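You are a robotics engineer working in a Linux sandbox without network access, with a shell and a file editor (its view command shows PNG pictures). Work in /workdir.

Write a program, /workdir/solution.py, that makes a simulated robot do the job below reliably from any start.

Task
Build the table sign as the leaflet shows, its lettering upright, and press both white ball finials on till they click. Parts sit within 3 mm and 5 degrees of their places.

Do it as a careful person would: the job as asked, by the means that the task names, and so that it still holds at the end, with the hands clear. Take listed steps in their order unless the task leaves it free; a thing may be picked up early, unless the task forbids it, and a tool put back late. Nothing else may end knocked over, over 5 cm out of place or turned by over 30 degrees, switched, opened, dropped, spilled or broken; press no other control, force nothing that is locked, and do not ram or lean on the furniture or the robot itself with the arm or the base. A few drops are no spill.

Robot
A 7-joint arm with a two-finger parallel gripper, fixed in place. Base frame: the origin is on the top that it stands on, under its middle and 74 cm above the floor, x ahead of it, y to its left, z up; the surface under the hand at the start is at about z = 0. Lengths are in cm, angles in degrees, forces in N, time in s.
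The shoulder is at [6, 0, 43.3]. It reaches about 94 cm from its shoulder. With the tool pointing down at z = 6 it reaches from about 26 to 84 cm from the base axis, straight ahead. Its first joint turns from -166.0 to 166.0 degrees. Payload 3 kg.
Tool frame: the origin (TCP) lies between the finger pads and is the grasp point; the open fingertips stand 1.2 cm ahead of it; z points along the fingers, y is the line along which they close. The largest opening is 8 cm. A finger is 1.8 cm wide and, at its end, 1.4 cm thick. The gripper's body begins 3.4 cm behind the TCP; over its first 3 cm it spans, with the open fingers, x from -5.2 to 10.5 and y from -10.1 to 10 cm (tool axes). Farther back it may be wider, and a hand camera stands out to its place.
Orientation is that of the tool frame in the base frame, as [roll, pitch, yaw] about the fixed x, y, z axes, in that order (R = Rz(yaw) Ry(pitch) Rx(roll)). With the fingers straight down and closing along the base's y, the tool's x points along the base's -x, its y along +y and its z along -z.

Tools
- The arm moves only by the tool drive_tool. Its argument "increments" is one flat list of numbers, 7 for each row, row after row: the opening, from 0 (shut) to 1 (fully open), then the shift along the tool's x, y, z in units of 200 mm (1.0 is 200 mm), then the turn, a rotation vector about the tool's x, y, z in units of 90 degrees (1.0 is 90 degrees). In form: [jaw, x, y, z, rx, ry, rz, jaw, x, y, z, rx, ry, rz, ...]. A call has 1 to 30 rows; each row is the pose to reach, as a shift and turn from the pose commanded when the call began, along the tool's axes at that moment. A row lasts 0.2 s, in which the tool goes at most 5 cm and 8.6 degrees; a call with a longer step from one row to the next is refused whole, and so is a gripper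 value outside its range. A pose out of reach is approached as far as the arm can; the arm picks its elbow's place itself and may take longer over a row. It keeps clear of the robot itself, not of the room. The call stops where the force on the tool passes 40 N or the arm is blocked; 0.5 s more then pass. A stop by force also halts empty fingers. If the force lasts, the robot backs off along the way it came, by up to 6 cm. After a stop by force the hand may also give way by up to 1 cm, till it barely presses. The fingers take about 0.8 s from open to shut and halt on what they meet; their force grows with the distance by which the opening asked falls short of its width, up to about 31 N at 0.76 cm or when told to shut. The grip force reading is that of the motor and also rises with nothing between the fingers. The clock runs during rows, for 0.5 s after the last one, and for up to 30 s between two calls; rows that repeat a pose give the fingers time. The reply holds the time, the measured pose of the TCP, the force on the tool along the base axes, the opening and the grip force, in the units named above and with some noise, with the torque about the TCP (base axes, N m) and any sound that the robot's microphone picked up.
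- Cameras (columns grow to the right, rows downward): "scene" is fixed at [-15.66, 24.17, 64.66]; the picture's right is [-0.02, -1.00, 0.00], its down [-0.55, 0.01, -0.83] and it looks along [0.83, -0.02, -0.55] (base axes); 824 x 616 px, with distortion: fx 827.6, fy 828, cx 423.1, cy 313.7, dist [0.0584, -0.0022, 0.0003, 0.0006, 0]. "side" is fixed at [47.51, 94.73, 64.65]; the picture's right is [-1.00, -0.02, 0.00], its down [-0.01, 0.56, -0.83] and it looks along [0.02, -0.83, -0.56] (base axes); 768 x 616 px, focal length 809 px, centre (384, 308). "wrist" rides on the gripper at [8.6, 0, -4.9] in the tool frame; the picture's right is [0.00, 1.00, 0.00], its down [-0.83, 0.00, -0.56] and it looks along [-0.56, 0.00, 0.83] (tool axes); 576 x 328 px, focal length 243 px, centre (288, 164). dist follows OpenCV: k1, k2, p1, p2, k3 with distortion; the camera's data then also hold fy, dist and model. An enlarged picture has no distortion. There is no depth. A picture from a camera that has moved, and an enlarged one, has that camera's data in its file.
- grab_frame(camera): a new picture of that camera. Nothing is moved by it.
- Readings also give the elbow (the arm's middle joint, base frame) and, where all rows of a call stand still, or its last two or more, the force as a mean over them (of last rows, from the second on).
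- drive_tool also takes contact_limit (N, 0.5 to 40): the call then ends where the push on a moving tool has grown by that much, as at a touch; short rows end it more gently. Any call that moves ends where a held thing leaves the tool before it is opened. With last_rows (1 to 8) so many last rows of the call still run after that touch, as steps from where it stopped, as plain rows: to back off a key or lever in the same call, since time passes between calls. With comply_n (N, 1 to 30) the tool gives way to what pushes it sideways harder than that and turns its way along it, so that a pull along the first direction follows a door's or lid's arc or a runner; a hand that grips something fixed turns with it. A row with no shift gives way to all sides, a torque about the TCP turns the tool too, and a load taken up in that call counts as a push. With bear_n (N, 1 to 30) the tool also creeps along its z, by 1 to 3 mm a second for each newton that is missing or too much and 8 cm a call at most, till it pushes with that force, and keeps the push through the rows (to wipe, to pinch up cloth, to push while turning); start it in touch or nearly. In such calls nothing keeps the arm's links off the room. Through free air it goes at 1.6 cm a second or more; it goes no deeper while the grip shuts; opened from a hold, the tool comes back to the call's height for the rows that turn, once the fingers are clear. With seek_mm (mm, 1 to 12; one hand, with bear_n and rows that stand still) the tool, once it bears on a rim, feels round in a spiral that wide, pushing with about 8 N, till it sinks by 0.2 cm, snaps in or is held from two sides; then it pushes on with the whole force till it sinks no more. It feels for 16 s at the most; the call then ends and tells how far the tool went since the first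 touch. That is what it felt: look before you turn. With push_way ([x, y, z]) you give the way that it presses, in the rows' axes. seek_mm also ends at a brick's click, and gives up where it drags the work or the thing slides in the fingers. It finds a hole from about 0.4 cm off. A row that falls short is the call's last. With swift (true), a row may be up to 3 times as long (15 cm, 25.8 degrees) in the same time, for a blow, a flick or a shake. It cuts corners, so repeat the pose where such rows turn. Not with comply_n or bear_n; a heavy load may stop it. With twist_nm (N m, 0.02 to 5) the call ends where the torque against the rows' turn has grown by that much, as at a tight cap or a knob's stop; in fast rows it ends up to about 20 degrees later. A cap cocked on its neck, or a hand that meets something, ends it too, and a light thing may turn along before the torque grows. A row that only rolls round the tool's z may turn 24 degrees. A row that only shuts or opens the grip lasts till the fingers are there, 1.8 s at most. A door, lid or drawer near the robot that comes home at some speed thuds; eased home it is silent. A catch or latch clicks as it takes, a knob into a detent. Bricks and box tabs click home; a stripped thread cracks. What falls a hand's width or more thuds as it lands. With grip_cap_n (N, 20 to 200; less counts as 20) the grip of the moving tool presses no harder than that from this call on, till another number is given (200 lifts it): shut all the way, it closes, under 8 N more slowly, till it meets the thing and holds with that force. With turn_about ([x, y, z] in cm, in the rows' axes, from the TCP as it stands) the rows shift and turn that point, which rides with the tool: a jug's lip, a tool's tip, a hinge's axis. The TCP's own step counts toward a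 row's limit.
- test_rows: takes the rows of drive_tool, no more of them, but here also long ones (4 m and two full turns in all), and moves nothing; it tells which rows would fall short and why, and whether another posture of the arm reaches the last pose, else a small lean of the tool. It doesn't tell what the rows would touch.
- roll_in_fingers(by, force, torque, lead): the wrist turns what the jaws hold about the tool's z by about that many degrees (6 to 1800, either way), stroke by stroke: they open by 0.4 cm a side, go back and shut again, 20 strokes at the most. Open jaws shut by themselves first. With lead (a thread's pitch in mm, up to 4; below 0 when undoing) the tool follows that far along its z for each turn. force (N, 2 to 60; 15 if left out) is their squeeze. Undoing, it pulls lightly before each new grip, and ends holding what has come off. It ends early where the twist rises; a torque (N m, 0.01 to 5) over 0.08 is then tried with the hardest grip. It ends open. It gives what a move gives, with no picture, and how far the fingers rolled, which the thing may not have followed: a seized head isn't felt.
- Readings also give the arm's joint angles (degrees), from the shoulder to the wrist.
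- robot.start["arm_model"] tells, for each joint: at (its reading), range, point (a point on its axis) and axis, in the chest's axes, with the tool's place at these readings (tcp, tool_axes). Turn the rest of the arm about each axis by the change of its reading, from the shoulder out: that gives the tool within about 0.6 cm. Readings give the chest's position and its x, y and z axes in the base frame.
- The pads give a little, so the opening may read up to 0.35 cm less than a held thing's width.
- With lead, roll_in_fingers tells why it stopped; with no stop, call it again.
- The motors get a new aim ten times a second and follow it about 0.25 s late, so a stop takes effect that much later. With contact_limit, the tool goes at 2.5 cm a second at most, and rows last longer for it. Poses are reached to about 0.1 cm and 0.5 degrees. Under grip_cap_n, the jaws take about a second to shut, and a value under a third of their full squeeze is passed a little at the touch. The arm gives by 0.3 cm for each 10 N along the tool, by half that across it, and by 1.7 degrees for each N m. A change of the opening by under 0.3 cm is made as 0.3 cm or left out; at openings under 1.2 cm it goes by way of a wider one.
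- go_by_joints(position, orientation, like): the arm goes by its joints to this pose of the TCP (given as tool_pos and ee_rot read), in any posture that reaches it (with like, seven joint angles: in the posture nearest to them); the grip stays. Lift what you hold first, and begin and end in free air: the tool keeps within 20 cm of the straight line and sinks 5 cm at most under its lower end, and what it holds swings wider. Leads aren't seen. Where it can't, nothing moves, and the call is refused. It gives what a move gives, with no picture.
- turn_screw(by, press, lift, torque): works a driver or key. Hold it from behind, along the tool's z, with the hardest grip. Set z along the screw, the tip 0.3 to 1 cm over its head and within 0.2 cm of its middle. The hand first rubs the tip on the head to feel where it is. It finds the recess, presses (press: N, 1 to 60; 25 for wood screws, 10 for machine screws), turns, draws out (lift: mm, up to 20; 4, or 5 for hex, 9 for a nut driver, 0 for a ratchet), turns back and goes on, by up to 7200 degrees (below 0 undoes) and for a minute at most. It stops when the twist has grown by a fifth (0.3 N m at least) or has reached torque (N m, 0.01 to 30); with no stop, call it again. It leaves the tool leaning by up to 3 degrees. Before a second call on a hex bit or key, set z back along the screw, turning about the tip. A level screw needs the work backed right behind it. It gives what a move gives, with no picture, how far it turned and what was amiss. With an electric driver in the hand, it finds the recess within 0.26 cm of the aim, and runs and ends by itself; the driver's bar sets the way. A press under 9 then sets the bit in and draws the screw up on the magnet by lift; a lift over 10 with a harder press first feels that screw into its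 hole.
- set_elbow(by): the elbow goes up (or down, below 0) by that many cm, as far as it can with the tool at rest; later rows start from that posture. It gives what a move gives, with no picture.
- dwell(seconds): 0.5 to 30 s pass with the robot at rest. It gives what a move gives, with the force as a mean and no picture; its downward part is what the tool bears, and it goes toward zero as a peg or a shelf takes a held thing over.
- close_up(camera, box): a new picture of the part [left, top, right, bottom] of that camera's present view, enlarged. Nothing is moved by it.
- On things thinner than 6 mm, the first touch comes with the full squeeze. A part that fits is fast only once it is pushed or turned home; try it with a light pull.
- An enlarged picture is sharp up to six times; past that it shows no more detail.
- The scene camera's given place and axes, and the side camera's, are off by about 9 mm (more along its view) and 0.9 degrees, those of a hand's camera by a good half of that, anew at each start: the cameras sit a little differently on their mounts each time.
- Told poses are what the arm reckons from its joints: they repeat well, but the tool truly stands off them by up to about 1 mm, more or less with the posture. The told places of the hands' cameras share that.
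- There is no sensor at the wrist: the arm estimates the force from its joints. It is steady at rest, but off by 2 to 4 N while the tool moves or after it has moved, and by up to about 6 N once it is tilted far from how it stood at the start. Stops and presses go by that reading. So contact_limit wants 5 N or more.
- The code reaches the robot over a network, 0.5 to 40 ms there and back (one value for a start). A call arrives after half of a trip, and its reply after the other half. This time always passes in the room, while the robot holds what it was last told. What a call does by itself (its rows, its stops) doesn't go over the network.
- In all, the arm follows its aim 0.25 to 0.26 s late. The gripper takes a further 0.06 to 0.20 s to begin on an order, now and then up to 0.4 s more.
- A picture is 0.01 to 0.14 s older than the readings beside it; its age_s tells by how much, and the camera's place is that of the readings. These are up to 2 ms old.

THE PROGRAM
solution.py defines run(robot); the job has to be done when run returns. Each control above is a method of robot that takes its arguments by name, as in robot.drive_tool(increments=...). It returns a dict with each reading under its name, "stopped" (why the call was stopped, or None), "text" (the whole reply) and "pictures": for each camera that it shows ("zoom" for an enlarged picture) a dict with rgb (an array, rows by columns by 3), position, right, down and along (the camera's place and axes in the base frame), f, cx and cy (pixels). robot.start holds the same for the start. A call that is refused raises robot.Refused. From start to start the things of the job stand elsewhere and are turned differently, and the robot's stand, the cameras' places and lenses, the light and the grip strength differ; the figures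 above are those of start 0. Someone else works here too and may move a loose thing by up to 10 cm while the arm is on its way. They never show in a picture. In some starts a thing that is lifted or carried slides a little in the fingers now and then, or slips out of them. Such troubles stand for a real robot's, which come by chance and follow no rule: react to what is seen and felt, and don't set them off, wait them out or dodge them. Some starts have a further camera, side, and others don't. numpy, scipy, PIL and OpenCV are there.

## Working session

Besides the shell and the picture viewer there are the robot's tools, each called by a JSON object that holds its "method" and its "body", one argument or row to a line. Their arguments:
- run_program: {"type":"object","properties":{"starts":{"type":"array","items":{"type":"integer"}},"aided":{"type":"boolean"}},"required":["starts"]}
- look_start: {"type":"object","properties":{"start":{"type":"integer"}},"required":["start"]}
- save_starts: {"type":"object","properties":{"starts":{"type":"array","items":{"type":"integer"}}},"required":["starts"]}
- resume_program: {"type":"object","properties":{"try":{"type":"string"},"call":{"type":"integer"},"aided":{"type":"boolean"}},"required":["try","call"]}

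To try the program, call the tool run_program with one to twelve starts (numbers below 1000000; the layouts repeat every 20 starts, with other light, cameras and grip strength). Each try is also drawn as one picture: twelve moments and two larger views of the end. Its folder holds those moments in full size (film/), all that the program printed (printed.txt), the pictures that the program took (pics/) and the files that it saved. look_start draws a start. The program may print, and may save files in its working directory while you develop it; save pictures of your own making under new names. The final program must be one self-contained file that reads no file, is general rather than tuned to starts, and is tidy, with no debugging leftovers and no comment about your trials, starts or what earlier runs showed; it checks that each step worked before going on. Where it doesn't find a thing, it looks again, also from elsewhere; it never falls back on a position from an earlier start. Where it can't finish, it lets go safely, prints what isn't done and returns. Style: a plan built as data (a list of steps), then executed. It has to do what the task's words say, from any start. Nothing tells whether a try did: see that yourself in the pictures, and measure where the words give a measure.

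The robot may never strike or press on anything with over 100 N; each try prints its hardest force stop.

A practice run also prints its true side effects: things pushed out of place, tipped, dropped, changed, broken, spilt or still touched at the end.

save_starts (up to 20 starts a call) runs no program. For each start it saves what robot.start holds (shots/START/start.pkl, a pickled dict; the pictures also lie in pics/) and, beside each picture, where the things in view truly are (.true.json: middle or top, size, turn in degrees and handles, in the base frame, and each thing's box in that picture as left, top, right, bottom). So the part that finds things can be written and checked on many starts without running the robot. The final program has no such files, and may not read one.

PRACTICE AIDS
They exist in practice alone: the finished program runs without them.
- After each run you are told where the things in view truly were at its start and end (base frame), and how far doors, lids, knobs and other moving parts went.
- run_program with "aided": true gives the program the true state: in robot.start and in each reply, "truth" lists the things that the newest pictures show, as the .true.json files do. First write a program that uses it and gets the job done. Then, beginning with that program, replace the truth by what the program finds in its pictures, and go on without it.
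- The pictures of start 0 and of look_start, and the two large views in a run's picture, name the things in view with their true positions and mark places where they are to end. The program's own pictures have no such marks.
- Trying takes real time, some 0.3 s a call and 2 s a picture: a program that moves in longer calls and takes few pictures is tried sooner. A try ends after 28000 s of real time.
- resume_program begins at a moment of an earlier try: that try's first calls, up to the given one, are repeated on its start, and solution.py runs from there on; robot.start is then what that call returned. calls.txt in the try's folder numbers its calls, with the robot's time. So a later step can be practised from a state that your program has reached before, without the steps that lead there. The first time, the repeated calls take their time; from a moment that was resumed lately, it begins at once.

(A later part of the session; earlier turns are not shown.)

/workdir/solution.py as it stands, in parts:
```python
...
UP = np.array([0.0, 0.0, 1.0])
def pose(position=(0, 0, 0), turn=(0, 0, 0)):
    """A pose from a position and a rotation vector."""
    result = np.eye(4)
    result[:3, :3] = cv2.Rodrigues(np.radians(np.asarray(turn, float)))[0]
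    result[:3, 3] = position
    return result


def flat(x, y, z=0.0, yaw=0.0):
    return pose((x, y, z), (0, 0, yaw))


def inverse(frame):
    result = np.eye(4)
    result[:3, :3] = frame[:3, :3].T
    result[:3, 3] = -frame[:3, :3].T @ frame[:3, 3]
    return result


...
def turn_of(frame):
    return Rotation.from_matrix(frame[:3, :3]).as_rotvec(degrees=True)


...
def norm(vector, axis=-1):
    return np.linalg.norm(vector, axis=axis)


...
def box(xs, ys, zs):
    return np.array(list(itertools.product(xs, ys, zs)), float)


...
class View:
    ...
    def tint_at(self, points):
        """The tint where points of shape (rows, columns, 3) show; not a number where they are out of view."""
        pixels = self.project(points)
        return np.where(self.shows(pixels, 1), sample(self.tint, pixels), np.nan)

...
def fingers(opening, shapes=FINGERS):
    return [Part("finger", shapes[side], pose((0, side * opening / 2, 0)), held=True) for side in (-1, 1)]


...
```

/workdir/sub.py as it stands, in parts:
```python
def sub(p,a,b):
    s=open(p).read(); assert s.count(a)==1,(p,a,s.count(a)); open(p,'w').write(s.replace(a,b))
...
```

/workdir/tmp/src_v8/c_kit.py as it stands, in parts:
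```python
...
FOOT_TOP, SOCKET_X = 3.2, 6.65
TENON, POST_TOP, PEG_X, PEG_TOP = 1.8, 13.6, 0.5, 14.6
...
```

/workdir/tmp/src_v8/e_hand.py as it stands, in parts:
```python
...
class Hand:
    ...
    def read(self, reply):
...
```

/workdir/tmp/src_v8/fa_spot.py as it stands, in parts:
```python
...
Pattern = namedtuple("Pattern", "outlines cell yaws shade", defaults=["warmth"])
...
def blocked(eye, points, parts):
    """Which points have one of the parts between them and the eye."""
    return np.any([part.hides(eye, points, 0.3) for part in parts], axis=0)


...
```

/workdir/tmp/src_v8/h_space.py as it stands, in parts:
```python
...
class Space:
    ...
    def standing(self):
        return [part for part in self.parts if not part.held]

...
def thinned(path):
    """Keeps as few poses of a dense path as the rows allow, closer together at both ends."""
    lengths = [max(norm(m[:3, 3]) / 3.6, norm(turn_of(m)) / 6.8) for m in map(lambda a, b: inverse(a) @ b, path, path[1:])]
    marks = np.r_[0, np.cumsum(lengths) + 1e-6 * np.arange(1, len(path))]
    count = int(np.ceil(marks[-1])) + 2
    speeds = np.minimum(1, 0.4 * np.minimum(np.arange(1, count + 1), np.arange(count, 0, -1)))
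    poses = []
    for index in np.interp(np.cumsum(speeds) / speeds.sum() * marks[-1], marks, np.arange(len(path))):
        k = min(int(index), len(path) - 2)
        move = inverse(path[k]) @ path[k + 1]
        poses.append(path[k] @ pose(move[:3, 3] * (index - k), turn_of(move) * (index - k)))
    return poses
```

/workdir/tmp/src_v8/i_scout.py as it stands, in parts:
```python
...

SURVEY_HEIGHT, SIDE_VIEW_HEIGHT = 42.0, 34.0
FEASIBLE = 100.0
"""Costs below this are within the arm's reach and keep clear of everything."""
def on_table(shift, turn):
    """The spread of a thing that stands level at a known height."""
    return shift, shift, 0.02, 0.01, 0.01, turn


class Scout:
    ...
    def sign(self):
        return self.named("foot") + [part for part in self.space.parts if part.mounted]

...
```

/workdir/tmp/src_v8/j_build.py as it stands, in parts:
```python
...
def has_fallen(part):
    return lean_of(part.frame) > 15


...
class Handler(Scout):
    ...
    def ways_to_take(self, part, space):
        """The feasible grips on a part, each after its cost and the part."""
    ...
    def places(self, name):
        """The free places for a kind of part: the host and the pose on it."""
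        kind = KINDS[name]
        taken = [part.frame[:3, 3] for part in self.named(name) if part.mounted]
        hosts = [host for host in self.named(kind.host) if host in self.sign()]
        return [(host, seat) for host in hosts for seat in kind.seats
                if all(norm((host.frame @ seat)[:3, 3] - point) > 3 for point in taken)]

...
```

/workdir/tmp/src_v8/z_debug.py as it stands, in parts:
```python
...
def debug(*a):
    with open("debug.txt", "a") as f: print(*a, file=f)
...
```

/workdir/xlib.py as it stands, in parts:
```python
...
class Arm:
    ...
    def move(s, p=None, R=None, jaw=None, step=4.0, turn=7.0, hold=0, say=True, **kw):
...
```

```bash
cd /workdir && cat > tmp/slips.py <<'EOF'
import glob,re
for f in sorted(glob.glob('runs/0[0-9][0-9]_*/debug.txt')):
    if f[5:8] not in ('028','029','036','038','042','045','047'): continue
    L=open(f).read().splitlines(); name=''
    ok='Not done' not in open(f.replace('debug','printed')).read()
    for i,l in enumerate(L):
        if l.startswith('best grip'): name=l.split()[2]
        if l.startswith('room for'): name='finial'
        if 'held thing left' in l or (l.startswith('TROUBLE') and ('slid' in l or 'come up' in l)):
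            m=re.match(r'   t ([\d.]+) p (\[.*?\])',l)
            ex=next((x for x in L[i:] if x.startswith('EXAMINED') and float(x.split()[3])>0.6),'')
            print(f[5:17],'ok ' if ok else 'BAD',name,m[2] if m else l[8:45],'|',ex[9:62])
EOF
python3 tmp/slips.py
```

```text
029_start222 BAD finial [45.39, -22.83, 21.59] | finial q 0.83 [ 45.85 -27.78   1.05] lean 122 [(58, 6
029_start225 ok  post [20.35, 77.52, 17.89] | post q 0.95 [12.25 77.14  2.36] lean 103 [(77, 370), 
029_start225 ok  post the post does not come up   | post q 0.95 [12.25 77.14  2.36] lean 103 [(77, 370), 
029_start225 ok  post [11.34, 76.89, 21.33] | post q 0.89 [12.59 79.9   2.01] lean 102 [(78, 357), 
029_start225 ok  post [11.68, 33.14, 17.04] | post q 0.94 [11.36 34.97  0.96] lean 90 [(90, 388), (
036_start222 BAD post [57.54, -20.24, 17.39] | post q 0.91 [ 66.99 -22.93   0.95] lean 90 [(90, 373)
036_start222 BAD post the post does not come up   | post q 0.91 [ 66.99 -22.93   0.95] lean 90 [(90, 373)
036_start432 ok  post [7.12, 64.86, 32.25] | post q 0.91 [ 7.95 61.63  4.24] lean 90 [(90, 137), (
036_start432 ok  finial [26.35, 62.9, 20.97] | finial q 0.85 [-1.61 77.36  1.1 ] lean 122 [(57, 77),
036_start432 ok  finial [-1.82, 37.38, 21.0] | finial q 0.88 [ 3.48 47.53  0.92] lean 146 [(146, 147
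036_start500 BAD post [73.59, 35.93, 17.78] | post q 0.89 [73.69 35.93  7.96] lean 0 [(0, 339)] 
036_start500 BAD board [52.69, 6.73, 27.96] | board q 0.85 [46.7  13.12  1.98] lean 92 [(92, 660)] 
036_start506 ok  finial [28.53, 31.31, 6.68] | finial q 0.80 [31.39 31.74  1.14] lean 89 [(49, 31), 
036_start511 ok  finial [14.97, 70.21, 21.82] | finial q 0.87 [27.24 52.98  1.19] lean 4 [(50, 35), (
036_start511 ok  finial [14.2, 61.08, 21.48] | finial q 0.81 [23.04 65.86  0.96] lean 101 [(54, 46),
038_start536 BAD post the post has slid far in the fingers  | post q 0.89 [15.4  72.51  8.07] lean 0 [(0, 354)] 
038_start536 BAD post [15.41, 72.5, 17.94] | post q 0.92 [ 6.86 70.97  2.18] lean 100 [(80, 353), 
038_start536 BAD post the post does not come up   | post q 0.92 [ 6.86 70.97  2.18] lean 100 [(80, 353), 
038_start536 BAD post [15.42, 72.46, 19.7] | post q 0.92 [ 6.86 70.97  2.18] lean 100 [(80, 353), 
038_start536 BAD post [3.3, 67.98, 6.68] | post q 0.91 [ 7.4  70.69  2.25] lean 100 [(100, 564)]
042_start541 ok  post [66.62, 35.92, 17.52] | post q 0.85 [66.61 36.01  7.95] lean 0 [(0, 322)] 
042_start541 ok  post the post has slid far in the fingers  | post q 0.83 [62.09 40.54  7.92] lean 0 [(0, 323)] 
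042_start541 ok  post the post has slid far in the fingers  | post q 0.87 [62.09 40.53  7.92] lean 0 [(0, 361)] 
042_start546 BAD finial [52.81, 17.86, 21.73] | finial q 0.93 [60.91 17.37  1.13] lean 101 [(79, 55),
042_start549 ok  post [49.88, 17.89, 34.19] | post q 0.89 [47.88 17.53  2.85] lean 70 [(110, 339), 
042_start549 ok  post [34.29, 31.17, 6.49] | post q 0.91 [36.48 35.26  0.69] lean 90 [(90, 579)] 
042_start550 ok  board the board has slid far in the fingers | board q 0.80 [27.21 27.19  7.35] lean 4 [(4, 482)] 
042_start550 ok  finial [14.11, 52.69, 21.73] | finial q 0.83 [12.32 51.27  1.08] lean 101 [(47, 31),
042_start550 ok  finial [24.27, 39.08, 21.31] | finial q 0.93 [32.68 48.16  1.11] lean 88 [(50, 40), 
045_start552 BAD finial [34.26, 37.11, 21.7] | finial q 0.94 [20.4  17.3   1.19] lean 1 [(178, 42), 
045_start553 ok  post [21.68, 72.54, 17.68] | post q 0.88 [21.75 72.48  7.94] lean 0 [(0, 346)] 
045_start555 ok  post the post has slid far in the fingers  | post q 0.79 [21.64 62.49  7.92] lean 0 [(0, 269)] 
045_start556 BAD finial [17.34, 54.59, 21.44] | 
045_start560 ok  post [59.2, 35.84, 32.97] | post q 0.92 [51.54 40.17  0.75] lean 90 [(90, 357), (
045_start560 ok  post [38.68, 28.36, 32.44] | post q 0.94 [35.8  21.34  0.83] lean 90 [(90, 362), (
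045_start560 ok  board the board has slid far in the fingers | board q 0.82 [52.81  6.83  7.05] lean 0 [(0, 485)] 
047_start570 ok  post the post has slid far in the fingers  | post q 0.92 [15.23 62.47  7.84] lean 0 [(0, 403)] 
047_start570 ok  post [10.3, 52.14, 32.76] | post q 0.94 [ 2.99 53.06  0.7 ] lean 90 [(90, 381), (
047_start570 ok  post the post has slid far in the fingers  | post q 0.89 [15.19 62.44  7.84] lean 0 [(0, 363)] 
047_start570 ok  post [15.24, 62.37, 20.52] | post q 0.89 [15.19 62.44  7.84] lean 0 [(0, 363)] 
047_start570 ok  board the board has slid far in the fingers | board q 0.91 [27.08 27.59  7.09] lean 4 [(4, 596)] 
047_start574 ok  post [21.74, 77.45, 18.02] | post q 0.92 [21.77 77.54  7.9 ] lean 0 [(0, 355)] 
047_start574 ok  post [21.78, 77.52, 17.72] | post q 0.89 [21.74 77.55  7.88] lean 0 [(0, 330)] 
047_start579 ok  post [10.16, 56.65, 31.8] | post q 0.87 [ 4.97 61.78  0.82] lean 90 [(90, 246), (
```

```bash
cd /workdir && ls runs | sed 's/_start.*//' | uniq -c | awk '{printf "%s(%s) ",$2,$1}'; echo; ls *.py tmp/*.py | tr '\n' ' '; for r in runs/02[2-7]_*; do echo "$r: $(wc -l < $r/solution.py) $(tail -2 $r/printed.txt | tr '\n' ' ' | cut -c1-150)"; done
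```

```text
002(1) 003(1) 004(1) 005(1) 006(1) 007(10) 008(1) 009(2) 010(6) 011(4) 012(12) 013(12) 014(4) 015(6) 016(6) 017(6) 018(12) 019(1) 020(1) 021(4) 022(12) 023(1) 024(1) 025(1) 026(1) 027(1) 028(12) 029(12) 030(1) 034(7) 035(3) 036(12) 037(1) 038(12) 039(6) 040(1) 041(1) 042(12) 043(1) 044(1) 045(12) 046(1) 047(12) 
acc.py acc2.py bd.py chk.py e1.py ev.py fb.py fb2.py fb3.py fb4.py final.py fm.py fm2.py fm3.py lay.py lv.py m1.py m2.py m3.py m4.py meas.py mont.py off.py pf.py res.py s10.py s11.py s12.py s13.py s14.py s15.py s16.py s17.py s2.py s3.py s4.py s5.py s6.py s7.py s8.py s9.py solution.py st1.py st2.py sub.py t1.py t10.py t11.py t12.py t13.py t14.py t15.py t2.py t3.py t4.py t5.py t6.py t7.py t8.py t9.py tmp/drift.py tmp/ed1.py tmp/ed10.py tmp/ed11.py tmp/ed12.py tmp/ed13.py tmp/ed14.py tmp/ed15.py tmp/ed16.py tmp/ed17.py tmp/ed2.py tmp/ed3.py tmp/ed4.py tmp/ed5.py tmp/ed6.py tmp/ed7.py tmp/ed8.py tmp/ed9.py tmp/force.py tmp/ins.py tmp/ins2.py tmp/leaf2.py tmp/lean.py tmp/mast.py tmp/mkstate.py tmp/mkstate2.py tmp/q.py tmp/room.py tmp/seat.py tmp/seat2.py tmp/slips.py tmp/t.py tmp/t2.py tmp/t3.py tmp/t4.py tmp/t5.py tmp/t538.py tmp/tail538.py tmp/tail546.py tmp/top.py tmp/v554.py tmp/wall.py tmp/wall2.py tmp/wall3.py tmp/y.py x1.py x2.py x3.py x4.py x5.py x6.py x7.py x8.py x9.py xlib.py y1.py y2.py y3.py y4.py y5.py y6.py runs/022_start0: 1779 Not done: slide the board down the grooves; put the first finial on; have the first finial click home; put the second finial on; have the second finia
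runs/022_start1: 1779 Setback while trying to stand the first post in the foot: the post has slid far in the fingers. Not done: slide the board down the grooves; put the fi
runs/022_start10: 1779 Not done: slide the board down the grooves; put the first finial on; have the first finial click home; put the second finial on; have the second finia
runs/022_start12: 1779 Not done: slide the board down the grooves; put the first finial on; have the first finial click home; put the second finial on; have the second finia
runs/022_start15: 1779 Not done: slide the board down the grooves; put the first finial on; have the first finial click home; put the second finial on; have the second finia
runs/022_start2: 1779 Not done: slide the board down the grooves; put the first finial on; have the first finial click home; put the second finial on; have the second finia
runs/022_start3: 1779 Not done: slide the board down the grooves; put the first finial on; have the first finial click home; put the second finial on; have the second finia
runs/022_start5: 1779 Not done: slide the board down the grooves; put the first finial on; have the first finial click home; put the second finial on; have the second finia
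runs/022_start6: 1779 Not done: slide the board down the grooves; put the first finial on; have the first finial click home; put the second finial on; have the second finia
runs/022_start7: 1779 Not done: slide the board down the grooves; put the first finial on; have the first finial click home; put the second finial on; have the second finia
runs/022_start8: 1779 Setback while trying to stand the second post in the foot: the post has slid far in the fingers. Not done: slide the board down the grooves; put the f
runs/022_start9: 1779 Not done: slide the board down the grooves; put the first finial on; have the first finial click home; put the second finial on; have the second finia
runs/023_start5: 1826 
runs/024_start5: 1817 
runs/025_start8: 1849 
runs/026_start5: 1860 
runs/027_start5: 1854 
```

```bash
cd /workdir && for f in y1 y2 y3 y4 y5 y6; do echo "#### $f"; head -c 1800 $f.py; done 2>/dev/null | head -150; grep -h "EXAMINED board" runs/022_start*/debug.txt | cut -c1-80
```

```text
#### y1

def run(robot):
    b = restore(robot); hand = b.hand
    board = Part("board", BOARD, pose((22.29, 46.16, 0.18), (-75.1, -59.5, 59.2)))
    b.space.parts.append(board); b.missing = []
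    ways = []
    for side in (-1, 1):
        c = np.array([np.cos(np.radians(28)), 0, -np.sin(np.radians(28))]) * (side, 1, 1)
        t = np.array([np.sin(np.radians(28)), 0, np.cos(np.radians(28))]) * (side, 1, 1)
        z = np.array([0, 1.0, 0]) * -np.sign(board.frame[2, 1])
        g = np.eye(4); g[:3, :3] = np.array([t, np.cross(z, t), z]).T
        g[:3, 3] = 0.2 * c + 5.9 * t - z * (1.2 - 0.1)
        tool = board.frame @ g
        ways.append((b.space.costs([[raised(tool, 6), raised(tool, 0.5)]], 8, board)[0], side, g))
    debug("ways", [(round(w[0]), w[1]) for w in ways])
    g = min(ways, key=lambda w: w[0])[2]
    hand.set_opening(8)
    b.travel(raised(board.frame @ g, 6))
    b.measure([board], b.pictures(board), (0.2, 0.2, 0.05, 0.3, 0.3, 1), 0.45)
    goal = board.frame @ g
    hand.go(raised(goal, 1.0)); hand.rest()
    hand.feel(raised(goal, -0.6), 0.1, 5); hand.rest()
    debug("touch at", hand.tool[2, 3])
    hand.go(raised(hand.aim, 0.08)); hand.rest()
    b.eyes.whole()
    hand.set_opening(0); hand.rest()
    b.eyes.whole()
    for up in (0.5, 2, 8):
        hand.go(raised(hand.aim, up), 0.5); hand.rest()
        debug("lift", up, hand.opening, truth("board"))
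    b.eyes.whole()
    robot.dwell(seconds=10); hand.rest()
    debug("later", hand.opening, truth("board"))
    hand.go(raised(hand.aim, 15), 2); hand.rest()
    for k in range(3):
        hand.go(hand.aim @ pose(turn=(0, 25, 0))); hand.rest()
        debug("tilt", k, hand.opening, show(hand.tool), truth("board"))
    b.eyes.whole(); b.eyes.whole("scene")
    save_log()
#### y2

def run(robot):
    b = restore(robot); hand = b.hand
    board = Part("board", BOARD, pose((22.29, 46.16, 0.18), (-75.1, -59.5, 59.2)))
    b.space.parts.append(board); b.missing = []
    ways = []
    for side in (-1, 1):
        c = np.array([np.cos(np.radians(28)), 0, -np.sin(np.radians(28))]) * (side, 1, 1)
        t = np.array([np.sin(np.radians(28)), 0, np.cos(np.radians(28))]) * (side, 1, 1)
        z = np.array([0, 1.0, 0]) * -np.sign(board.frame[2, 1])
        g = np.eye(4); g[:3, :3] = np.array([t, np.cross(z, t), z]).T
        g[:3, 3] = 0.2 * c + 5.9 * t - z * (1.2 - 0.1)
        tool = board.frame @ g
        ways.append((b.space.costs([[raised(tool, 6), raised(tool, 0.5)]], 8, board)[0], side, g))
    debug("ways", [(round(w[0]), w[1]) for w in ways])
    g = min(ways, key=lambda w: w[0])[2]
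    hand.set_opening(8)
    b.travel(raised(board.frame @ g, 6))
    b.measure([board], b.pictures(board), (0.2, 0.2, 0.05, 0.3, 0.3, 1), 0.45)
    goal = board.frame @ g
    hand.go(raised(goal, 1.0)); hand.rest()
    hand.feel(raised(goal, -0.6), 0.1, 5); hand.rest()
    debug("touch at", hand.tool[2, 3])
    hand.go(raised(hand.aim, 0.03)); hand.rest()
    for w in (7.6, 7.25, 6.9, 6.55, 6.2, 5.85, 5.5, 5.0, 4.5):
        hand.set_opening(w); hand.rest()
        r = robot.dwell(seconds=0.5)
        v = b.eyes.whole()
        debug("W", w, hand.opening, r["gripper_force"], r["contact_force"], truth("board"))
    save_log()
#### y3

def pinch(up, quarter, side, alpha, beta=28, t0=5.0, c0=0.2, depth=0.8):
    q = pose(turn=(0, 90 * quarter, 0))[:3, :3]
    c = q @ (np.array([np.cos(np.radians(beta)), 0, -np.sin(np.radians(beta))]) * (side, 1, 1))
    t = q @ (np.array([np.sin(np.radians(beta)), 0, np.cos(np.radians(beta))]) * (side, 1, 1))
    n = np.array([0, up, 0.0]); a = np.radians(alpha)
    z = -np.cos(a) * n - np.sin(a) * t; x = np.cos(a) * t - np.sin(a) * n
    g = np.eye(4); g[:3, :3] = np.array([x, np.cross(z, x), z]).T
    g[:3, 3] = c0 * c + t0 * t + 0.9 * x - (1.2 - depth) * z
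    return g
def run(robot):
    b = restore(robot); hand = b.hand
    f = np.array([[0.9787, 0.0047, -0.205, 33.2342], [-0.205, -0.0029, -0.9788, -4.3754], [-0.0052, 1.0, -0.0018, 3.0113], [0.0, 0.0, 0.0, 1.0]]); f[2, 3] = 3.27
    board = Part("board", BOARD, f)
    b.space.parts.append(board); b.missing = []
    ways = []
    for quarter, side in itertools.product(range(4), (-1, 1)):
        g = pinch(np.sign(f[2, 1]), quarter, side, 20)
        tool = board.frame @ g
        ways.append((b.space.costs([[raised(tool, 6), tool]], 8, board)[0], (quarter, side), g))
    debug("ways", [(round(w[0]), w[1]) for w in ways])
    g = min(ways, key=lambda w: w[0])[2]
    hand.set_opening(8)
    b.travel(raised(board.frame @ g, 6))
    b.measure([board], b.pictures(board), (0.2, 0.2, 0.05, 0.3, 0.3, 1), 0.45)
    goal = board.frame @ g
    hand.feel(goal); hand.rest(); hand.go(goal)
    for w in (7.6, 7.25, 6.9, 6.55, 6.2, 0):
        hand.set_opening(w); hand.rest()
        r = robot.dwell(seconds=0.5)
        v = b.eyes.whole()
        debug("W", w, hand.opening, r["gripper_force"], r["contact_force"], truth("board"))
    for up in (0.5, 2, 8):
        hand.go(raised(hand.aim, up), 0.5); hand.rest()
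        debug("lift#### y4

def pinch(up, quarter, side, alpha, beta=28, t0=5.0, c0=0.2, depth=0.8):
    q = pose(turn=(0, 90 * quarter, 0))[:3, :3]
    c = q @ (np.array([np.cos(np.radians(beta)), 0, -np.sin(np.radians(beta))]) * (side, 1, 1))
    t = q @ (np.array([np.sin(np.radians(beta)), 0, np.cos(np.radians(beta))]) * (side, 1, 1))
    n = np.array([0, up, 0.0]); a = np.radians(alpha)
    z = -np.cos(a) * n - np.sin(a) * t; x = np.cos(a) * t - np.sin(a) * n
    g = np.eye(4); g[:3, :3] = np.array([x, np.cross(z, x), z]).T
    g[:3, 3] = c0 * c + t0 * t + 0.9 * x - (1.2 - depth) * z
    return g

def relocate(b, board):
    t = truth("board", "scene") or truth("board")
    board.frame = pose((t[0][1][0], t[0][1][1], 0.18)) @ flat(0, 0, 0, t[0][2] + 103) @ pose(turn=(-75.1, -59.5, 59.2))
def run(robot):
    b = restore(robot); hand = b.hand
    board = Part("board", BOARD, np.eye(4))
    b.space.parts.append(board); b.missing = []
    for alpha, beta, t0, c0, lift in VARS:
        relocate(b, board)
        ways = []
        for quarter, side in itertools.product(range(4), (-1, 1)):
            g = pinch(np.sign(board.frame[2, 1]), quarter, side, alpha, beta, t0, c0, 0.1)
            tool = board.frame @ g
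            cost = b.space.costs([[raised(tool, 6), raised(tool, 0.3)]], 8, board)[0]
            ways.append((cost - 1000 * (cost > 1000) + 3 * norm((2 * board.frame - tool)[:2, 3] - (16, 42)), (quarter, side), g))
        debug("ways", [(round(w[0]), w[1]) for w in ways])
        g = min(ways, key=lambda w: w[0])[2]
        hand.set_opening(8)
        b.travel(raised(board.frame @ g, 6))
        b.measure([board], b.pictures(board), (0.2, 0.2, 0.02, 0.1, 0.1, 1), 0.45)
        goal = board.frame @ g
        hand.go(raised(goal, 1.0)); hand.rest(); hand.go(raised(goal, 1.0))
        hand.f#### y5

def run(robot):
    b = restore(robot); hand = b.hand
    board = Part("board", BOARD, np.array(%s))
    b.space.parts.append(board); b.missing = []
    easel = b.named("easel")[0].frame
    if carry(inverse(easel), board.frame[:3, 3])[1] < 0: easel = easel @ flat(0, 0, 0, 180)
    tip = carry(inverse(easel) @ board.frame, (0, 0, 6.48))
    wall = easel @ flat(tip[0], 2.225)
```

```bash
cd /workdir && for f in src/[a-w]*_*.py; do awk -v f=$f 'length>120 && !/# DEBUG$/ {print f":"FNR": "$0}' $f; done
```

```text
src/c_kit.py:77:     stem = np.vstack([box((-0.9, 0.9), (side * 0.8, side * 1.6), (-0.45,)), box((-1.05, 1.05), (side * 0.9, side * 3), (-3.4,))])
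src/d_arm.py:68:         """Poses that take the tool up to a height: straight, but for a swerve where the wrist would crowd the shoulder."""
src/d_arm.py:95:         balls += [(x, side * (half + y), z, 0.7) for x in (-0.35, 0.35) for y, z in ((1.35, -1.2), (1.7, -2.4), (2.3, -2.8))]
src/e_hand.py:66:             self.read(self.robot.go_by_joints(position=goal[:3, 3].tolist(), orientation=angles.tolist(), like=joints.tolist()))
src/fa_spot.py:81:         pattern = Pattern([(height + 3.4 * end * axis[2], end * half) for end in (1, -1)], 0.4, range(0, 360, 6), "tint")
src/h_space.py:40:         """The lines that the arm stays within: short of the walls it knows, and near the robot and the places of the job."""
src/h_space.py:82:         """A cost for each way of doing something, given as a short run of tool poses. After setbacks, tighter ones count."""
src/h_space.py:131:     lengths = [max(norm(m[:3, 3]) / 3.6, norm(turn_of(m)) / 6.8) for m in map(lambda a, b: inverse(a) @ b, path, path[1:])]
src/i_scout.py:142:         views = [view for finger in fingers(hand.opening) for view in self.pictures(finger, finger.shape.solids[0], slack=0.5)]
src/i_scout.py:259:             unseen = [name for name in ("foot", "rack", "easel") if not (self.named(name) or self.recognise(name, view))]
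src/i_scout.py:276:         """Looks toward the wall behind the rack. It is taken to begin where no more table is seen, past the leaflets."""
src/i_scout.py:310:         points = np.vstack([carry(self.named(name)[0].frame, box(steps, steps, [0])) for name in ("foot", "rack", "easel")])
src/i_scout.py:311:         tints = [view.tint_at(points[None])[0][~blocked(view.eye, points, self.space.standing())] for view in self.overviews]
src/j_build.py:11:                  [flat(SOCKET_X, 0, FOOT_TOP - TENON), flat(-SOCKET_X, 0, FOOT_TOP - TENON, 180)], (0, 0, 0), TENON, 10),
src/j_build.py:100:         spread = (0.2, 0.2, 0.05, 0.5, 0.5, 1) if has_fallen(part) else on_table(0.25, 0.01 if part.name == "finial" else 1)
src/j_build.py:188:         space.parts += [Part(name, KINDS[name].shape, foot @ seat) for name in ("post", "board") for seat in KINDS[name].seats]
src/j_build.py:261:             seats = {tuple((host.frame @ seat)[:2, 3].round()): host.frame @ seat for host, seat in self.places(part.name)}
src/j_build.py:395:         """Mounts parts of a kind till there are so many on the sign. A fallen or awkward one is first stood up elsewhere."""
src/j_build.py:400:             fallen = [part for part in loose if name != "board" and has_fallen(part) and self.ways_to_take(part, self.space)]
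src/j_build.py:401:             cost, part, grip = (np.inf, fallen[0], None) if fallen else min(map(self.best_way, loose), key=lambda way: way[0])
src/j_build.py:419:             tools = [upright_tool(top, yaw, tilt) @ pose(-1.2 * UP) for yaw in range(0, 360, 30) for tilt in (-10, 0, 10)]
```

```bash
cd /workdir && cat > tmp/ed18.py <<'EOF'
from sub import sub
sub('src/c_kit.py','''(-0.45,)), box((-1.05, 1.05)''','''(-0.45,)),
                      box((-1.05, 1.05)''')
sub('src/d_arm.py','Poses that take the tool up to a height: straight, but for a swerve where the wrist would crowd the shoulder.',
 'Poses that take the tool straight up to a height, swerving where the wrist would crowd the shoulder.')
sub('src/d_arm.py','''for x in (-0.35, 0.35) for y, z in ((1.35''','''for x in (-0.35, 0.35)
                  for y, z in ((1.35''')
sub('src/e_hand.py','''orientation=angles.tolist(), like=''','''orientation=angles.tolist(),
                                              like=''')
sub('src/fa_spot.py','''        pattern = Pattern([(height + 3.4 * end * axis[2], end * half) for end in (1, -1)], 0.4, range(0, 360, 6), "tint")
''','''        halves = [(height + 3.4 * end * axis[2], end * half) for end in (1, -1)]
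        pattern = Pattern(halves, 0.4, range(0, 360, 6), "tint")
''')
sub('src/h_space.py','The lines that the arm stays within: short of the walls it knows, and near the robot and the places of the job.',
 'The lines that the arm stays within: short of known walls, and near the robot and the places of the job.')
sub('src/h_space.py','A cost for each way of doing something, given as a short run of tool poses. After setbacks, tighter ones count.',
 'A cost for each of some short runs of tool poses. After setbacks, tighter ones count as feasible.')
sub('src/h_space.py','''    lengths = [max(norm(m[:3, 3]) / 3.6, norm(turn_of(m)) / 6.8) for m in map(lambda a, b: inverse(a) @ b, path, path[1:])]
''','''    moves = [inverse(a) @ b for a, b in zip(path, path[1:])]
    lengths = [max(norm(move[:3, 3]) / 3.6, norm(turn_of(move)) / 6.8) for move in moves]
''')
sub('src/h_space.py','''        move = inverse(path[k]) @ path[k + 1]
        poses.append(path[k] @ pose(move[:3, 3] * (index - k), turn_of(move) * (index - k)))''',
'''        poses.append(path[k] @ pose(moves[k][:3, 3] * (index - k), turn_of(moves[k]) * (index - k)))''')
sub('src/i_scout.py','''for finger in fingers(hand.opening) for view in self.pictures''','''for finger in fingers(hand.opening)
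                 for view in self.pictures''')
sub('src/i_scout.py','''[name for name in ("foot", "rack", "easel") if not''','''[name for name in LANDMARKS if not''')
sub('src/i_scout.py','''for name in ("foot", "rack", "easel")])''','''for name in LANDMARKS])''')
sub('src/i_scout.py','''SURVEY_HEIGHT, SIDE_VIEW_HEIGHT = 42.0, 34.0
''','''LANDMARKS = ("foot", "rack", "easel")
SURVEY_HEIGHT, SIDE_VIEW_HEIGHT = 42.0, 34.0
''')
sub('src/i_scout.py','Looks toward the wall behind the rack. It is taken to begin where no more table is seen, past the leaflets.',
 'Looks toward the wall behind the rack, which begins where no more table is seen past the leaflets.')
sub('src/i_scout.py','''        tints = [view.tint_at(points[None])[0][~blocked(view.eye, points, self.space.standing())] for view in self.overviews]
''','''        tints = [view.tint_at(points[None])[0][~blocked(view.eye, points, self.space.standing())]
                 for view in self.overviews]
''')
sub('src/j_build.py','''[flat(SOCKET_X, 0, FOOT_TOP - TENON), flat(-SOCKET_X, 0, FOOT_TOP - TENON, 180)], (0, 0, 0), TENON, 10),''',
 '''[flat(0, 0, 0, yaw) @ flat(SOCKET_X, 0, FOOT_TOP - TENON) for yaw in (0, 180)], (0, 0, 0), TENON, 10),''')
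sub('src/j_build.py','''        spread = (0.2, 0.2, 0.05, 0.5, 0.5, 1) if has_fallen(part) else on_table(0.25, 0.01 if part.name == "finial" else 1)
''','''        level = on_table(0.25, 0.01 if part.name == "finial" else 1)
        spread = (0.2, 0.2, 0.05, 0.5, 0.5, 1) if has_fallen(part) else level
''')
sub('src/j_build.py','''foot @ seat) for name in ("post", "board") for seat''','''foot @ seat)
                        for name in ("post", "board") for seat''')
sub('src/j_build.py','''            seats = {tuple((host.frame @ seat)[:2, 3].round()): host.frame @ seat for host, seat in self.places(part.name)}
            likely = list(seats.values()) + ([] if part.name == "finial" else [part.home])
''','''            seats = [host.frame @ seat for host, seat in self.places(part.name)]
            distinct = {tuple(seat[:2, 3].round()): seat for seat in seats}
            likely = list(distinct.values()) + ([] if part.name == "finial" else [part.home])
''')
sub('src/j_build.py','Mounts parts of a kind till there are so many on the sign. A fallen or awkward one is first stood up elsewhere.',
 'Mounts parts of a kind till so many are on the sign. A fallen or awkward one is first stood up elsewhere.')
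sub('src/j_build.py','''            fallen = [part for part in loose if name != "board" and has_fallen(part) and self.ways_to_take(part, self.space)]
            cost, part, grip = (np.inf, fallen[0], None) if fallen else min(map(self.best_way, loose), key=lambda way: way[0])
''','''            ways = [(np.inf, part, None) for part in loose
                    if name != "board" and has_fallen(part) and self.ways_to_take(part, self.space)]
            cost, part, grip = min(ways or map(self.best_way, loose), key=lambda way: way[0])
''')
sub('src/j_build.py','''@ pose(-1.2 * UP) for yaw''','''@ pose(-1.2 * UP)
                     for yaw''')
EOF
PYTHONPATH=. python3 tmp/ed18.py && python3 final.py && cp solution.py tmp/final_v1.py
```

```text
once: ['run']
1834 lines; longest 120 over120 0
```

{"method": "run_program", "body": {
  "starts": [581,582,583,584,585,586,587,588,589,590,591,592]
}}

```text
start 581: the program ran to its end; ended at 486 s after 318 calls; force stops 0; side effects: none; picture: runs/048_start581/film.png
truly, at the start (base frame, cm): terrazzo sign foot middle [54.4, 24.3, 1.6], turned 127.0 degrees; grooved post middle [62.1, 40.4, 8.0], turned -45.0 degrees; grooved post middle [66.6, 35.9, 8.0], turned -45.0 degrees; treats chalkboard middle [45.6, 6.7, 7.2], turned -135.0 degrees; white ball finial middle [45.1, 19.5, 1.1], turned -17.0 degrees; white ball finial middle [33.4, 29.9, 1.1], turned -69.0 degrees
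truly, at the end (base frame, cm): terrazzo sign foot middle [54.4, 24.3, 1.6], turned 127.0 degrees; grooved post middle [50.4, 29.6, 8.7], turned 126.0 degrees; grooved post middle [58.4, 19.0, 8.7], turned -52.0 degrees; treats chalkboard middle [54.4, 24.3, 9.2], turned -53.0 degrees; white ball finial middle [58.8, 18.7, 16.1], turned 111.0 degrees; white ball finial middle [50.1, 30.1, 16.1], turned 176.0 degrees; leaflet middle [74.9, 8.2, 13.3], turned -139.0 degrees
The sign is built.

start 582: the program ran to its end; ended at 623 s after 402 calls; force stops 0; side effects: none; picture: runs/048_start582/film.png
truly, at the start (base frame, cm): terrazzo sign foot middle [42.1, -17.1, 1.6], turned -22.0 degrees; grooved post middle [57.5, -20.3, 8.0], turned -90.0 degrees; grooved post middle [57.5, -26.7, 8.0], turned -90.0 degrees; treats chalkboard middle [22.0, -32.5, 7.2], turned -180.0 degrees; white ball finial middle [10.9, -29.5, 1.1], turned 143.0 degrees; white ball finial middle [26.5, -10.5, 1.1], turned 149.0 degrees; pink letter block middle [-1.0, -25.3, 1.5], turned -180.0 degrees; red letter block middle [-7.0, -25.7, 1.5], turned 0.0 degrees; yellow letter block middle [-0.5, -18.5, 1.5], turned -90.0 degrees; leaflet middle [-21.0, -54.4, 13.3], turned -180.0 degrees; purple letter block middle [-6.8, -19.0, 1.5], turned -180.0 degrees
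truly, at the end (base frame, cm): terrazzo sign foot middle [42.1, -17.1, 1.6], turned -22.0 degrees; grooved post middle [35.9, -14.5, 8.7], turned 157.0 degrees; grooved post middle [48.2, -19.6, 8.7], turned -23.0 degrees; treats chalkboard middle [42.1, -17.0, 9.2], turned 158.0 degrees; white ball finial middle [48.7, -19.8, 16.1], turned -180.0 degrees; white ball finial middle [35.4, -14.3, 16.1], turned 65.0 degrees; leaflet middle [54.9, -50.3, 13.3], turned -170.0 degrees
Setback while trying to keep the finials within reach: the finial is not where it was seen.
The sign is built.

start 583: the program ran to its end; ended at 480 s after 312 calls; force stops 0; side effects: none; picture: runs/048_start583/film.png
truly, at the start (base frame, cm): terrazzo sign foot middle [30.7, 64.5, 1.6], turned 93.0 degrees; grooved post middle [15.3, 67.5, 8.0], turned 0.0 degrees; grooved post middle [21.7, 67.5, 8.0], turned 0.0 degrees; treats chalkboard middle [27.5, 32.0, 7.2], turned -90.0 degrees; white ball finial middle [14.3, 40.9, 1.1], turned -5.0 degrees; white ball finial middle [22.1, 47.6, 1.1], turned -110.0 degrees
truly, at the end (base frame, cm): terrazzo sign foot middle [30.7, 64.5, 1.6], turned 93.0 degrees; grooved post middle [31.1, 57.8, 8.7], turned -87.0 degrees; grooved post middle [30.3, 71.1, 8.7], turned 93.0 degrees; treats chalkboard middle [26.2, 46.2, 1.5], turned -78.0 degrees; white ball finial middle [14.3, 40.9, 1.1], turned -5.0 degrees; white ball finial middle [21.9, 47.6, 1.1], turned -110.0 degrees
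Setback while trying to slide the board down the grooves: the board has slid far in the fingers.
Setback while trying to slide the board down the grooves: the board is not in the fingers.
Setback while trying to slide the board down the grooves: the hand cannot get at the board where it lies.
Setback while trying to slide the board down the grooves: the hand cannot get at the board where it lies.
Setback while trying to slide the board down the grooves: the hand cannot get at the board where it lies.
Setback while trying to slide the board down the grooves: the hand cannot get at the board where it lies.
Setback while trying to slide the board down the grooves: the hand cannot get at the board where it lies.
Setback while trying to slide the board down the grooves: the hand cannot get at the board where it lies.
Setback while trying to slide the board down the grooves: the hand cannot get at the board where it lies.
Setback while trying to slide the board down the grooves: the hand cannot get at the board where it lies.
Not done: slide the board down the grooves; put the first finial on; have the first finial click home; put the second finial on; have the second finial click home; check the finished sign.

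start 584: the program ran to its end; ended at 481 s after 316 calls; force stops 0; side effects: none; picture: runs/048_start584/film.png
truly, at the start (base frame, cm): terrazzo sign foot middle [41.5, 29.4, 1.6], turned 120.0 degrees; grooved post middle [69.2, 40.4, 8.0], turned -45.0 degrees; grooved post middle [73.7, 35.9, 8.0], turned -45.0 degrees; treats chalkboard middle [52.7, 6.7, 7.2], turned -135.0 degrees; white ball finial middle [68.1, 33.2, 1.1], turned -8.0 degrees; white ball finial middle [44.6, 7.3, 1.1], turned -81.0 degrees
truly, at the end (base frame, cm): terrazzo sign foot middle [41.5, 29.4, 1.6], turned 120.0 degrees; grooved post middle [38.2, 35.1, 8.7], turned 120.0 degrees; grooved post middle [44.8, 23.6, 8.7], turned -59.0 degrees; treats chalkboard middle [41.5, 29.4, 9.2], turned -60.0 degrees; white ball finial middle [38.0, 35.6, 16.1], turned 60.0 degrees; white ball finial middle [45.1, 23.2, 16.1], turned 73.0 degrees
The sign is built.

start 585: the program ran to its end; ended at 569 s after 348 calls; force stops 0; side effects: none; picture: runs/048_start585/film.png
truly, at the start (base frame, cm): terrazzo sign foot middle [15.5, 56.9, 1.6], turned -144.0 degrees; grooved post middle [20.3, 77.5, 8.0], turned 0.0 degrees; grooved post middle [26.7, 77.5, 8.0], turned 0.0 degrees; treats chalkboard middle [32.5, 42.0, 7.2], turned -90.0 degrees; white ball finial middle [19.1, 69.6, 1.1], turned 70.0 degrees; white ball finial middle [24.7, 30.8, 1.1], turned -38.0 degrees; yellow letter block middle [18.5, 19.5, 1.5], turned 0.0 degrees; pink letter block middle [25.3, 19.0, 1.5], turned -90.0 degrees; purple letter block middle [19.0, 13.2, 1.5], turned -90.0 degrees; red letter block middle [25.7, 13.0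, 1.5], turned 90.0 degrees
truly, at the end (base frame, cm): terrazzo sign foot middle [15.5, 56.9, 1.6], turned -144.0 degrees; grooved post middle [10.2, 53.0, 8.7], turned -143.0 degrees; grooved post middle [20.9, 60.8, 8.7], turned 37.0 degrees; treats chalkboard middle [15.6, 56.9, 9.2], turned -144.0 degrees; white ball finial middle [9.8, 52.7, 16.1], turned -14.0 degrees; white ball finial middle [21.3, 61.1, 16.1], turned 89.0 degrees; leaflet middle [50.9, 74.6, 13.3], turned -79.0 degrees
Setback while trying to slide the board down the grooves: the board is not seen in its place.
The sign is built.

start 586: the program ran to its end; ended at 603 s after 397 calls; force stops 0; side effects: none; picture: runs/048_start586/film.png
truly, at the start (base frame, cm): terrazzo sign foot middle [22.5, 41.1, 1.6], turned 11.0 degrees; grooved post middle [20.3, 57.5, 8.0], turned 0.0 degrees; grooved post middle [26.7, 57.5, 8.0], turned 0.0 degrees; treats chalkboard middle [32.5, 22.0, 7.2], turned -90.0 degrees; white ball finial middle [16.8, 29.8, 1.1], turned 44.0 degrees; white ball finial middle [28.7, 31.2, 1.1], turned -136.0 degrees
truly, at the end (base frame, cm): terrazzo sign foot middle [22.5, 41.1, 1.6], turned 11.0 degrees; grooved post middle [16.0, 39.8, 8.7], turned -168.0 degrees; grooved post middle [29.0, 42.4, 8.7], turned 11.0 degrees; treats chalkboard middle [22.4, 41.1, 9.2], turned -169.0 degrees; white ball finial middle [29.5, 42.5, 16.1], turned -30.0 degrees; white ball finial middle [15.5, 39.7, 16.1], turned -109.0 degrees; leaflet middle [55.8, 56.7, 13.3], turned -90.0 degrees
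Setback while trying to keep the finials within reach: the finial is not where it was seen.
The sign is built.

start 587: the program ran to its end; ended at 3299 s after 2067 calls; force stops 0; side effects: sign finial on the floor; picture: runs/048_start587/film.png
truly, at the start (base frame, cm): terrazzo sign foot middle [23.8, -61.1, 1.6], turned 30.0 degrees; grooved post middle [36.9, -65.6, 8.0], turned -135.0 degrees; grooved post middle [32.4, -70.2, 8.0], turned -135.0 degrees; treats chalkboard middle [3.2, -49.2, 7.2], turned 135.0 degrees; white ball finial middle [6.0, -28.6, 1.1], turned 75.0 degrees; white ball finial middle [32.5, -45.0, 1.1], turned 171.0 degrees; yellow letter block middle [-2.8, -23.3, 1.5], turned -135.0 degrees; pink letter block middle [-8.0, -27.8, 1.5], turned 135.0 degrees; purple letter block middle [-7.6, -19.2, 1.5], turned 135.0 degrees; red letter block middle [-12.5, -23.8, 1.5], turned -45.0 degrees; leaflet middle [6.4, -83.3, 13.3], turned 135.0 degrees
truly, at the end (base frame, cm): terrazzo sign foot middle [23.8, -61.2, 1.6], turned 30.0 degrees; grooved post middle [18.1, -64.5, 8.7], turned -150.0 degrees; grooved post middle [29.5, -57.8, 8.7], turned 30.0 degrees; treats chalkboard middle [23.8, -61.2, 9.2], turned -149.0 degrees; white ball finial middle [187.9, 29.4, -72.8], turned -25.0 degrees; white ball finial middle [29.9, -57.5, 16.1], turned 80.0 degrees
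Setback while trying to put the second finial on: the finial is not in the fingers.
Setback while trying to put the second finial on: the finial could not be found again.
Setback while trying to put the second finial on: the finial could not be found again.
Setback while trying to put the second finial on: the finial could not be found again.
Setback while trying to put the second finial on: the finial could not be found again.
Setback while trying to put the second finial on: the finial could not be found again.
Setback while trying to put the second finial on: the finial could not be found again.
Setback while trying to put the second finial on: the finial could not be found again.
Setback while trying to put the second finial on: the finial could not be found again.
Setback while trying to put the second finial on: the finial could not be found again.
Not done: put the second finial on; have the second finial click home; check the finished sign.

start 588: the program ran to its end; ended at 586 s after 395 calls; force stops 0; side effects: none; picture: runs/048_start588/film.png
truly, at the start (base frame, cm): terrazzo sign foot middle [35.6, 17.5, 1.6], turned 82.0 degrees; grooved post middle [51.5, 29.8, 8.0], turned -45.0 degrees; grooved post middle [56.0, 25.3, 8.0], turned -45.0 degrees; treats chalkboard middle [35.0, -3.9, 7.2], turned -135.0 degrees; white ball finial middle [27.2, -1.5, 1.1], turned -21.0 degrees; leaflet middle [65.9, 10.0, 13.3], turned -149.0 degrees; pink letter block middle [13.6, -15.1, 1.5], turned -135.0 degrees
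truly, at the end (base frame, cm): terrazzo sign foot middle [35.6, 17.5, 1.6], turned 82.0 degrees; grooved post middle [34.6, 10.9, 8.7], turned -99.0 degrees; grooved post middle [36.6, 24.1, 8.7], turned 81.0 degrees; treats chalkboard middle [35.6, 17.5, 9.2], turned -98.0 degrees; white ball finial middle [34.5, 10.4, 16.1], turned 20.0 degrees; white ball finial middle [36.7, 24.5, 16.1], turned 68.0 degrees; leaflet middle [65.9, 10.0, 13.3], turned -149.0 degrees
The sign is built.

start 589: the program ran to its end; ended at 1474 s after 881 calls; force stops 0; side effects: none; picture: runs/048_start589/film.png
truly, at the start (base frame, cm): terrazzo sign foot middle [40.5, 15.8, 1.6], turned -101.0 degrees; grooved post middle [58.5, 29.8, 8.0], turned -45.0 degrees; grooved post middle [63.1, 25.3, 8.0], turned -45.0 degrees; treats chalkboard middle [42.1, -3.9, 7.2], turned -135.0 degrees; white ball finial middle [28.8, 7.5, 1.1], turned 18.0 degrees; white ball finial middle [47.9, 5.2, 1.1], turned -49.0 degrees
truly, at the end (base frame, cm): terrazzo sign foot middle [40.5, 15.8, 1.6], turned -101.0 degrees; grooved post middle [39.3, 9.3, 8.7], turned -101.0 degrees; grooved post middle [41.8, 22.4, 8.7], turned 80.0 degrees; treats chalkboard middle [40.5, 15.8, 9.2], turned -101.0 degrees; white ball finial middle [41.9, 22.9, 16.1], turned 6.0 degrees; white ball finial middle [39.2, 8.8, 16.1], turned 68.0 degrees; leaflet middle [61.6, -4.6, 13.3], turned -132.0 degrees; yellow letter block middle [16.3, -9.9, 1.5], turned -45.0 degrees; pink letter block middle [20.7, -15.1, 1.5], turned -135.0 degrees
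Setback while trying to stand the first post in the foot: the post is not in the fingers.
The sign is built.

start 590: the program ran to its end; ended at 595 s after 384 calls; force stops 0; side effects: none; picture: runs/048_start590/film.png
truly, at the start (base frame, cm): terrazzo sign foot middle [10.1, 40.0, 1.6], turned 2.0 degrees; grooved post middle [15.3, 62.5, 8.0], turned 0.0 degrees; grooved post middle [21.7, 62.5, 8.0], turned 0.0 degrees; treats chalkboard middle [27.5, 27.0, 7.2], turned -90.0 degrees; white ball finial middle [39.3, 32.0, 1.1], turned 172.0 degrees; white ball finial middle [12.3, 58.3, 1.1], turned 10.0 degrees; leaflet middle [44.2, 59.0, 13.3], turned -89.0 degrees
truly, at the end (base frame, cm): terrazzo sign foot middle [10.1, 40.0, 1.6], turned 2.0 degrees; grooved post middle [16.7, 40.2, 8.7], turned 2.0 degrees; grooved post middle [3.4, 39.8, 8.7], turned -178.0 degrees; treats chalkboard middle [10.0, 40.0, 9.2], turned -178.0 degrees; white ball finial middle [2.9, 39.8, 16.1], turned 104.0 degrees; white ball finial middle [17.2, 40.2, 16.1], turned -44.0 degrees
Setback while trying to put the second finial on: the finial is not where it was seen.
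The sign is built.

start 591: the program ran to its end; ended at 504 s after 333 calls; force stops 0; side effects: none; picture: runs/048_start591/film.png
truly, at the start (base frame, cm): terrazzo sign foot middle [2.3, 70.7, 1.6], turned 115.0 degrees; grooved post middle [15.3, 72.5, 8.0], turned 0.0 degrees; grooved post middle [21.7, 72.5, 8.0], turned 0.0 degrees; treats chalkboard middle [27.5, 37.0, 7.2], turned -90.0 degrees; white ball finial middle [36.7, 38.2, 1.1], turned -58.0 degrees; white ball finial middle [6.1, 44.2, 1.1], turned -39.0 degrees; pink letter block middle [20.3, 14.0, 1.5], turned -90.0 degrees; yellow letter block middle [13.5, 14.5, 1.5], turned 0.0 degrees; red letter block middle [20.7, 8.0, 1.5], turned 90.0 degrees; leaflet middle [48.8, 70.0, 13.3], turned -89.0 degrees
truly, at the end (base frame, cm): terrazzo sign foot middle [2.3, 70.7, 1.6], turned 115.0 degrees; grooved post middle [5.2, 64.7, 8.7], turned -65.0 degrees; grooved post middle [-0.5, 76.8, 8.7], turned 116.0 degrees; treats chalkboard middle [2.3, 70.8, 9.2], turned -65.0 degrees; white ball finial middle [-0.7, 77.2, 16.1], turned -150.0 degrees; white ball finial middle [5.4, 64.2, 16.1], turned -19.0 degrees
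The sign is built.

start 592: the program ran to its end; ended at 504 s after 339 calls; force stops 0; side effects: none; picture: runs/048_start592/film.png
truly, at the start (base frame, cm): terrazzo sign foot middle [8.1, 58.8, 1.6], turned 175.0 degrees; grooved post middle [15.3, 72.5, 8.0], turned 0.0 degrees; grooved post middle [21.7, 72.5, 8.0], turned 0.0 degrees; treats chalkboard middle [27.5, 37.0, 7.2], turned -90.0 degrees; white ball finial middle [38.3, 27.7, 1.1], turned -143.0 degrees; white ball finial middle [28.4, 64.8, 1.1], turned -31.0 degrees
truly, at the end (base frame, cm): terrazzo sign foot middle [8.1, 58.8, 1.6], turned 175.0 degrees; grooved post middle [1.5, 59.4, 8.7], turned 176.0 degrees; grooved post middle [14.7, 58.3, 8.7], turned -5.0 degrees; treats chalkboard middle [8.1, 58.8, 9.2], turned -5.0 degrees; white ball finial middle [1.0, 59.4, 16.1], turned -171.0 degrees; white ball finial middle [15.2, 58.2, 16.1], turned 143.0 degrees; leaflet middle [49.5, 60.7, 13.3], turned -94.0 degrees
The sign is built.
```

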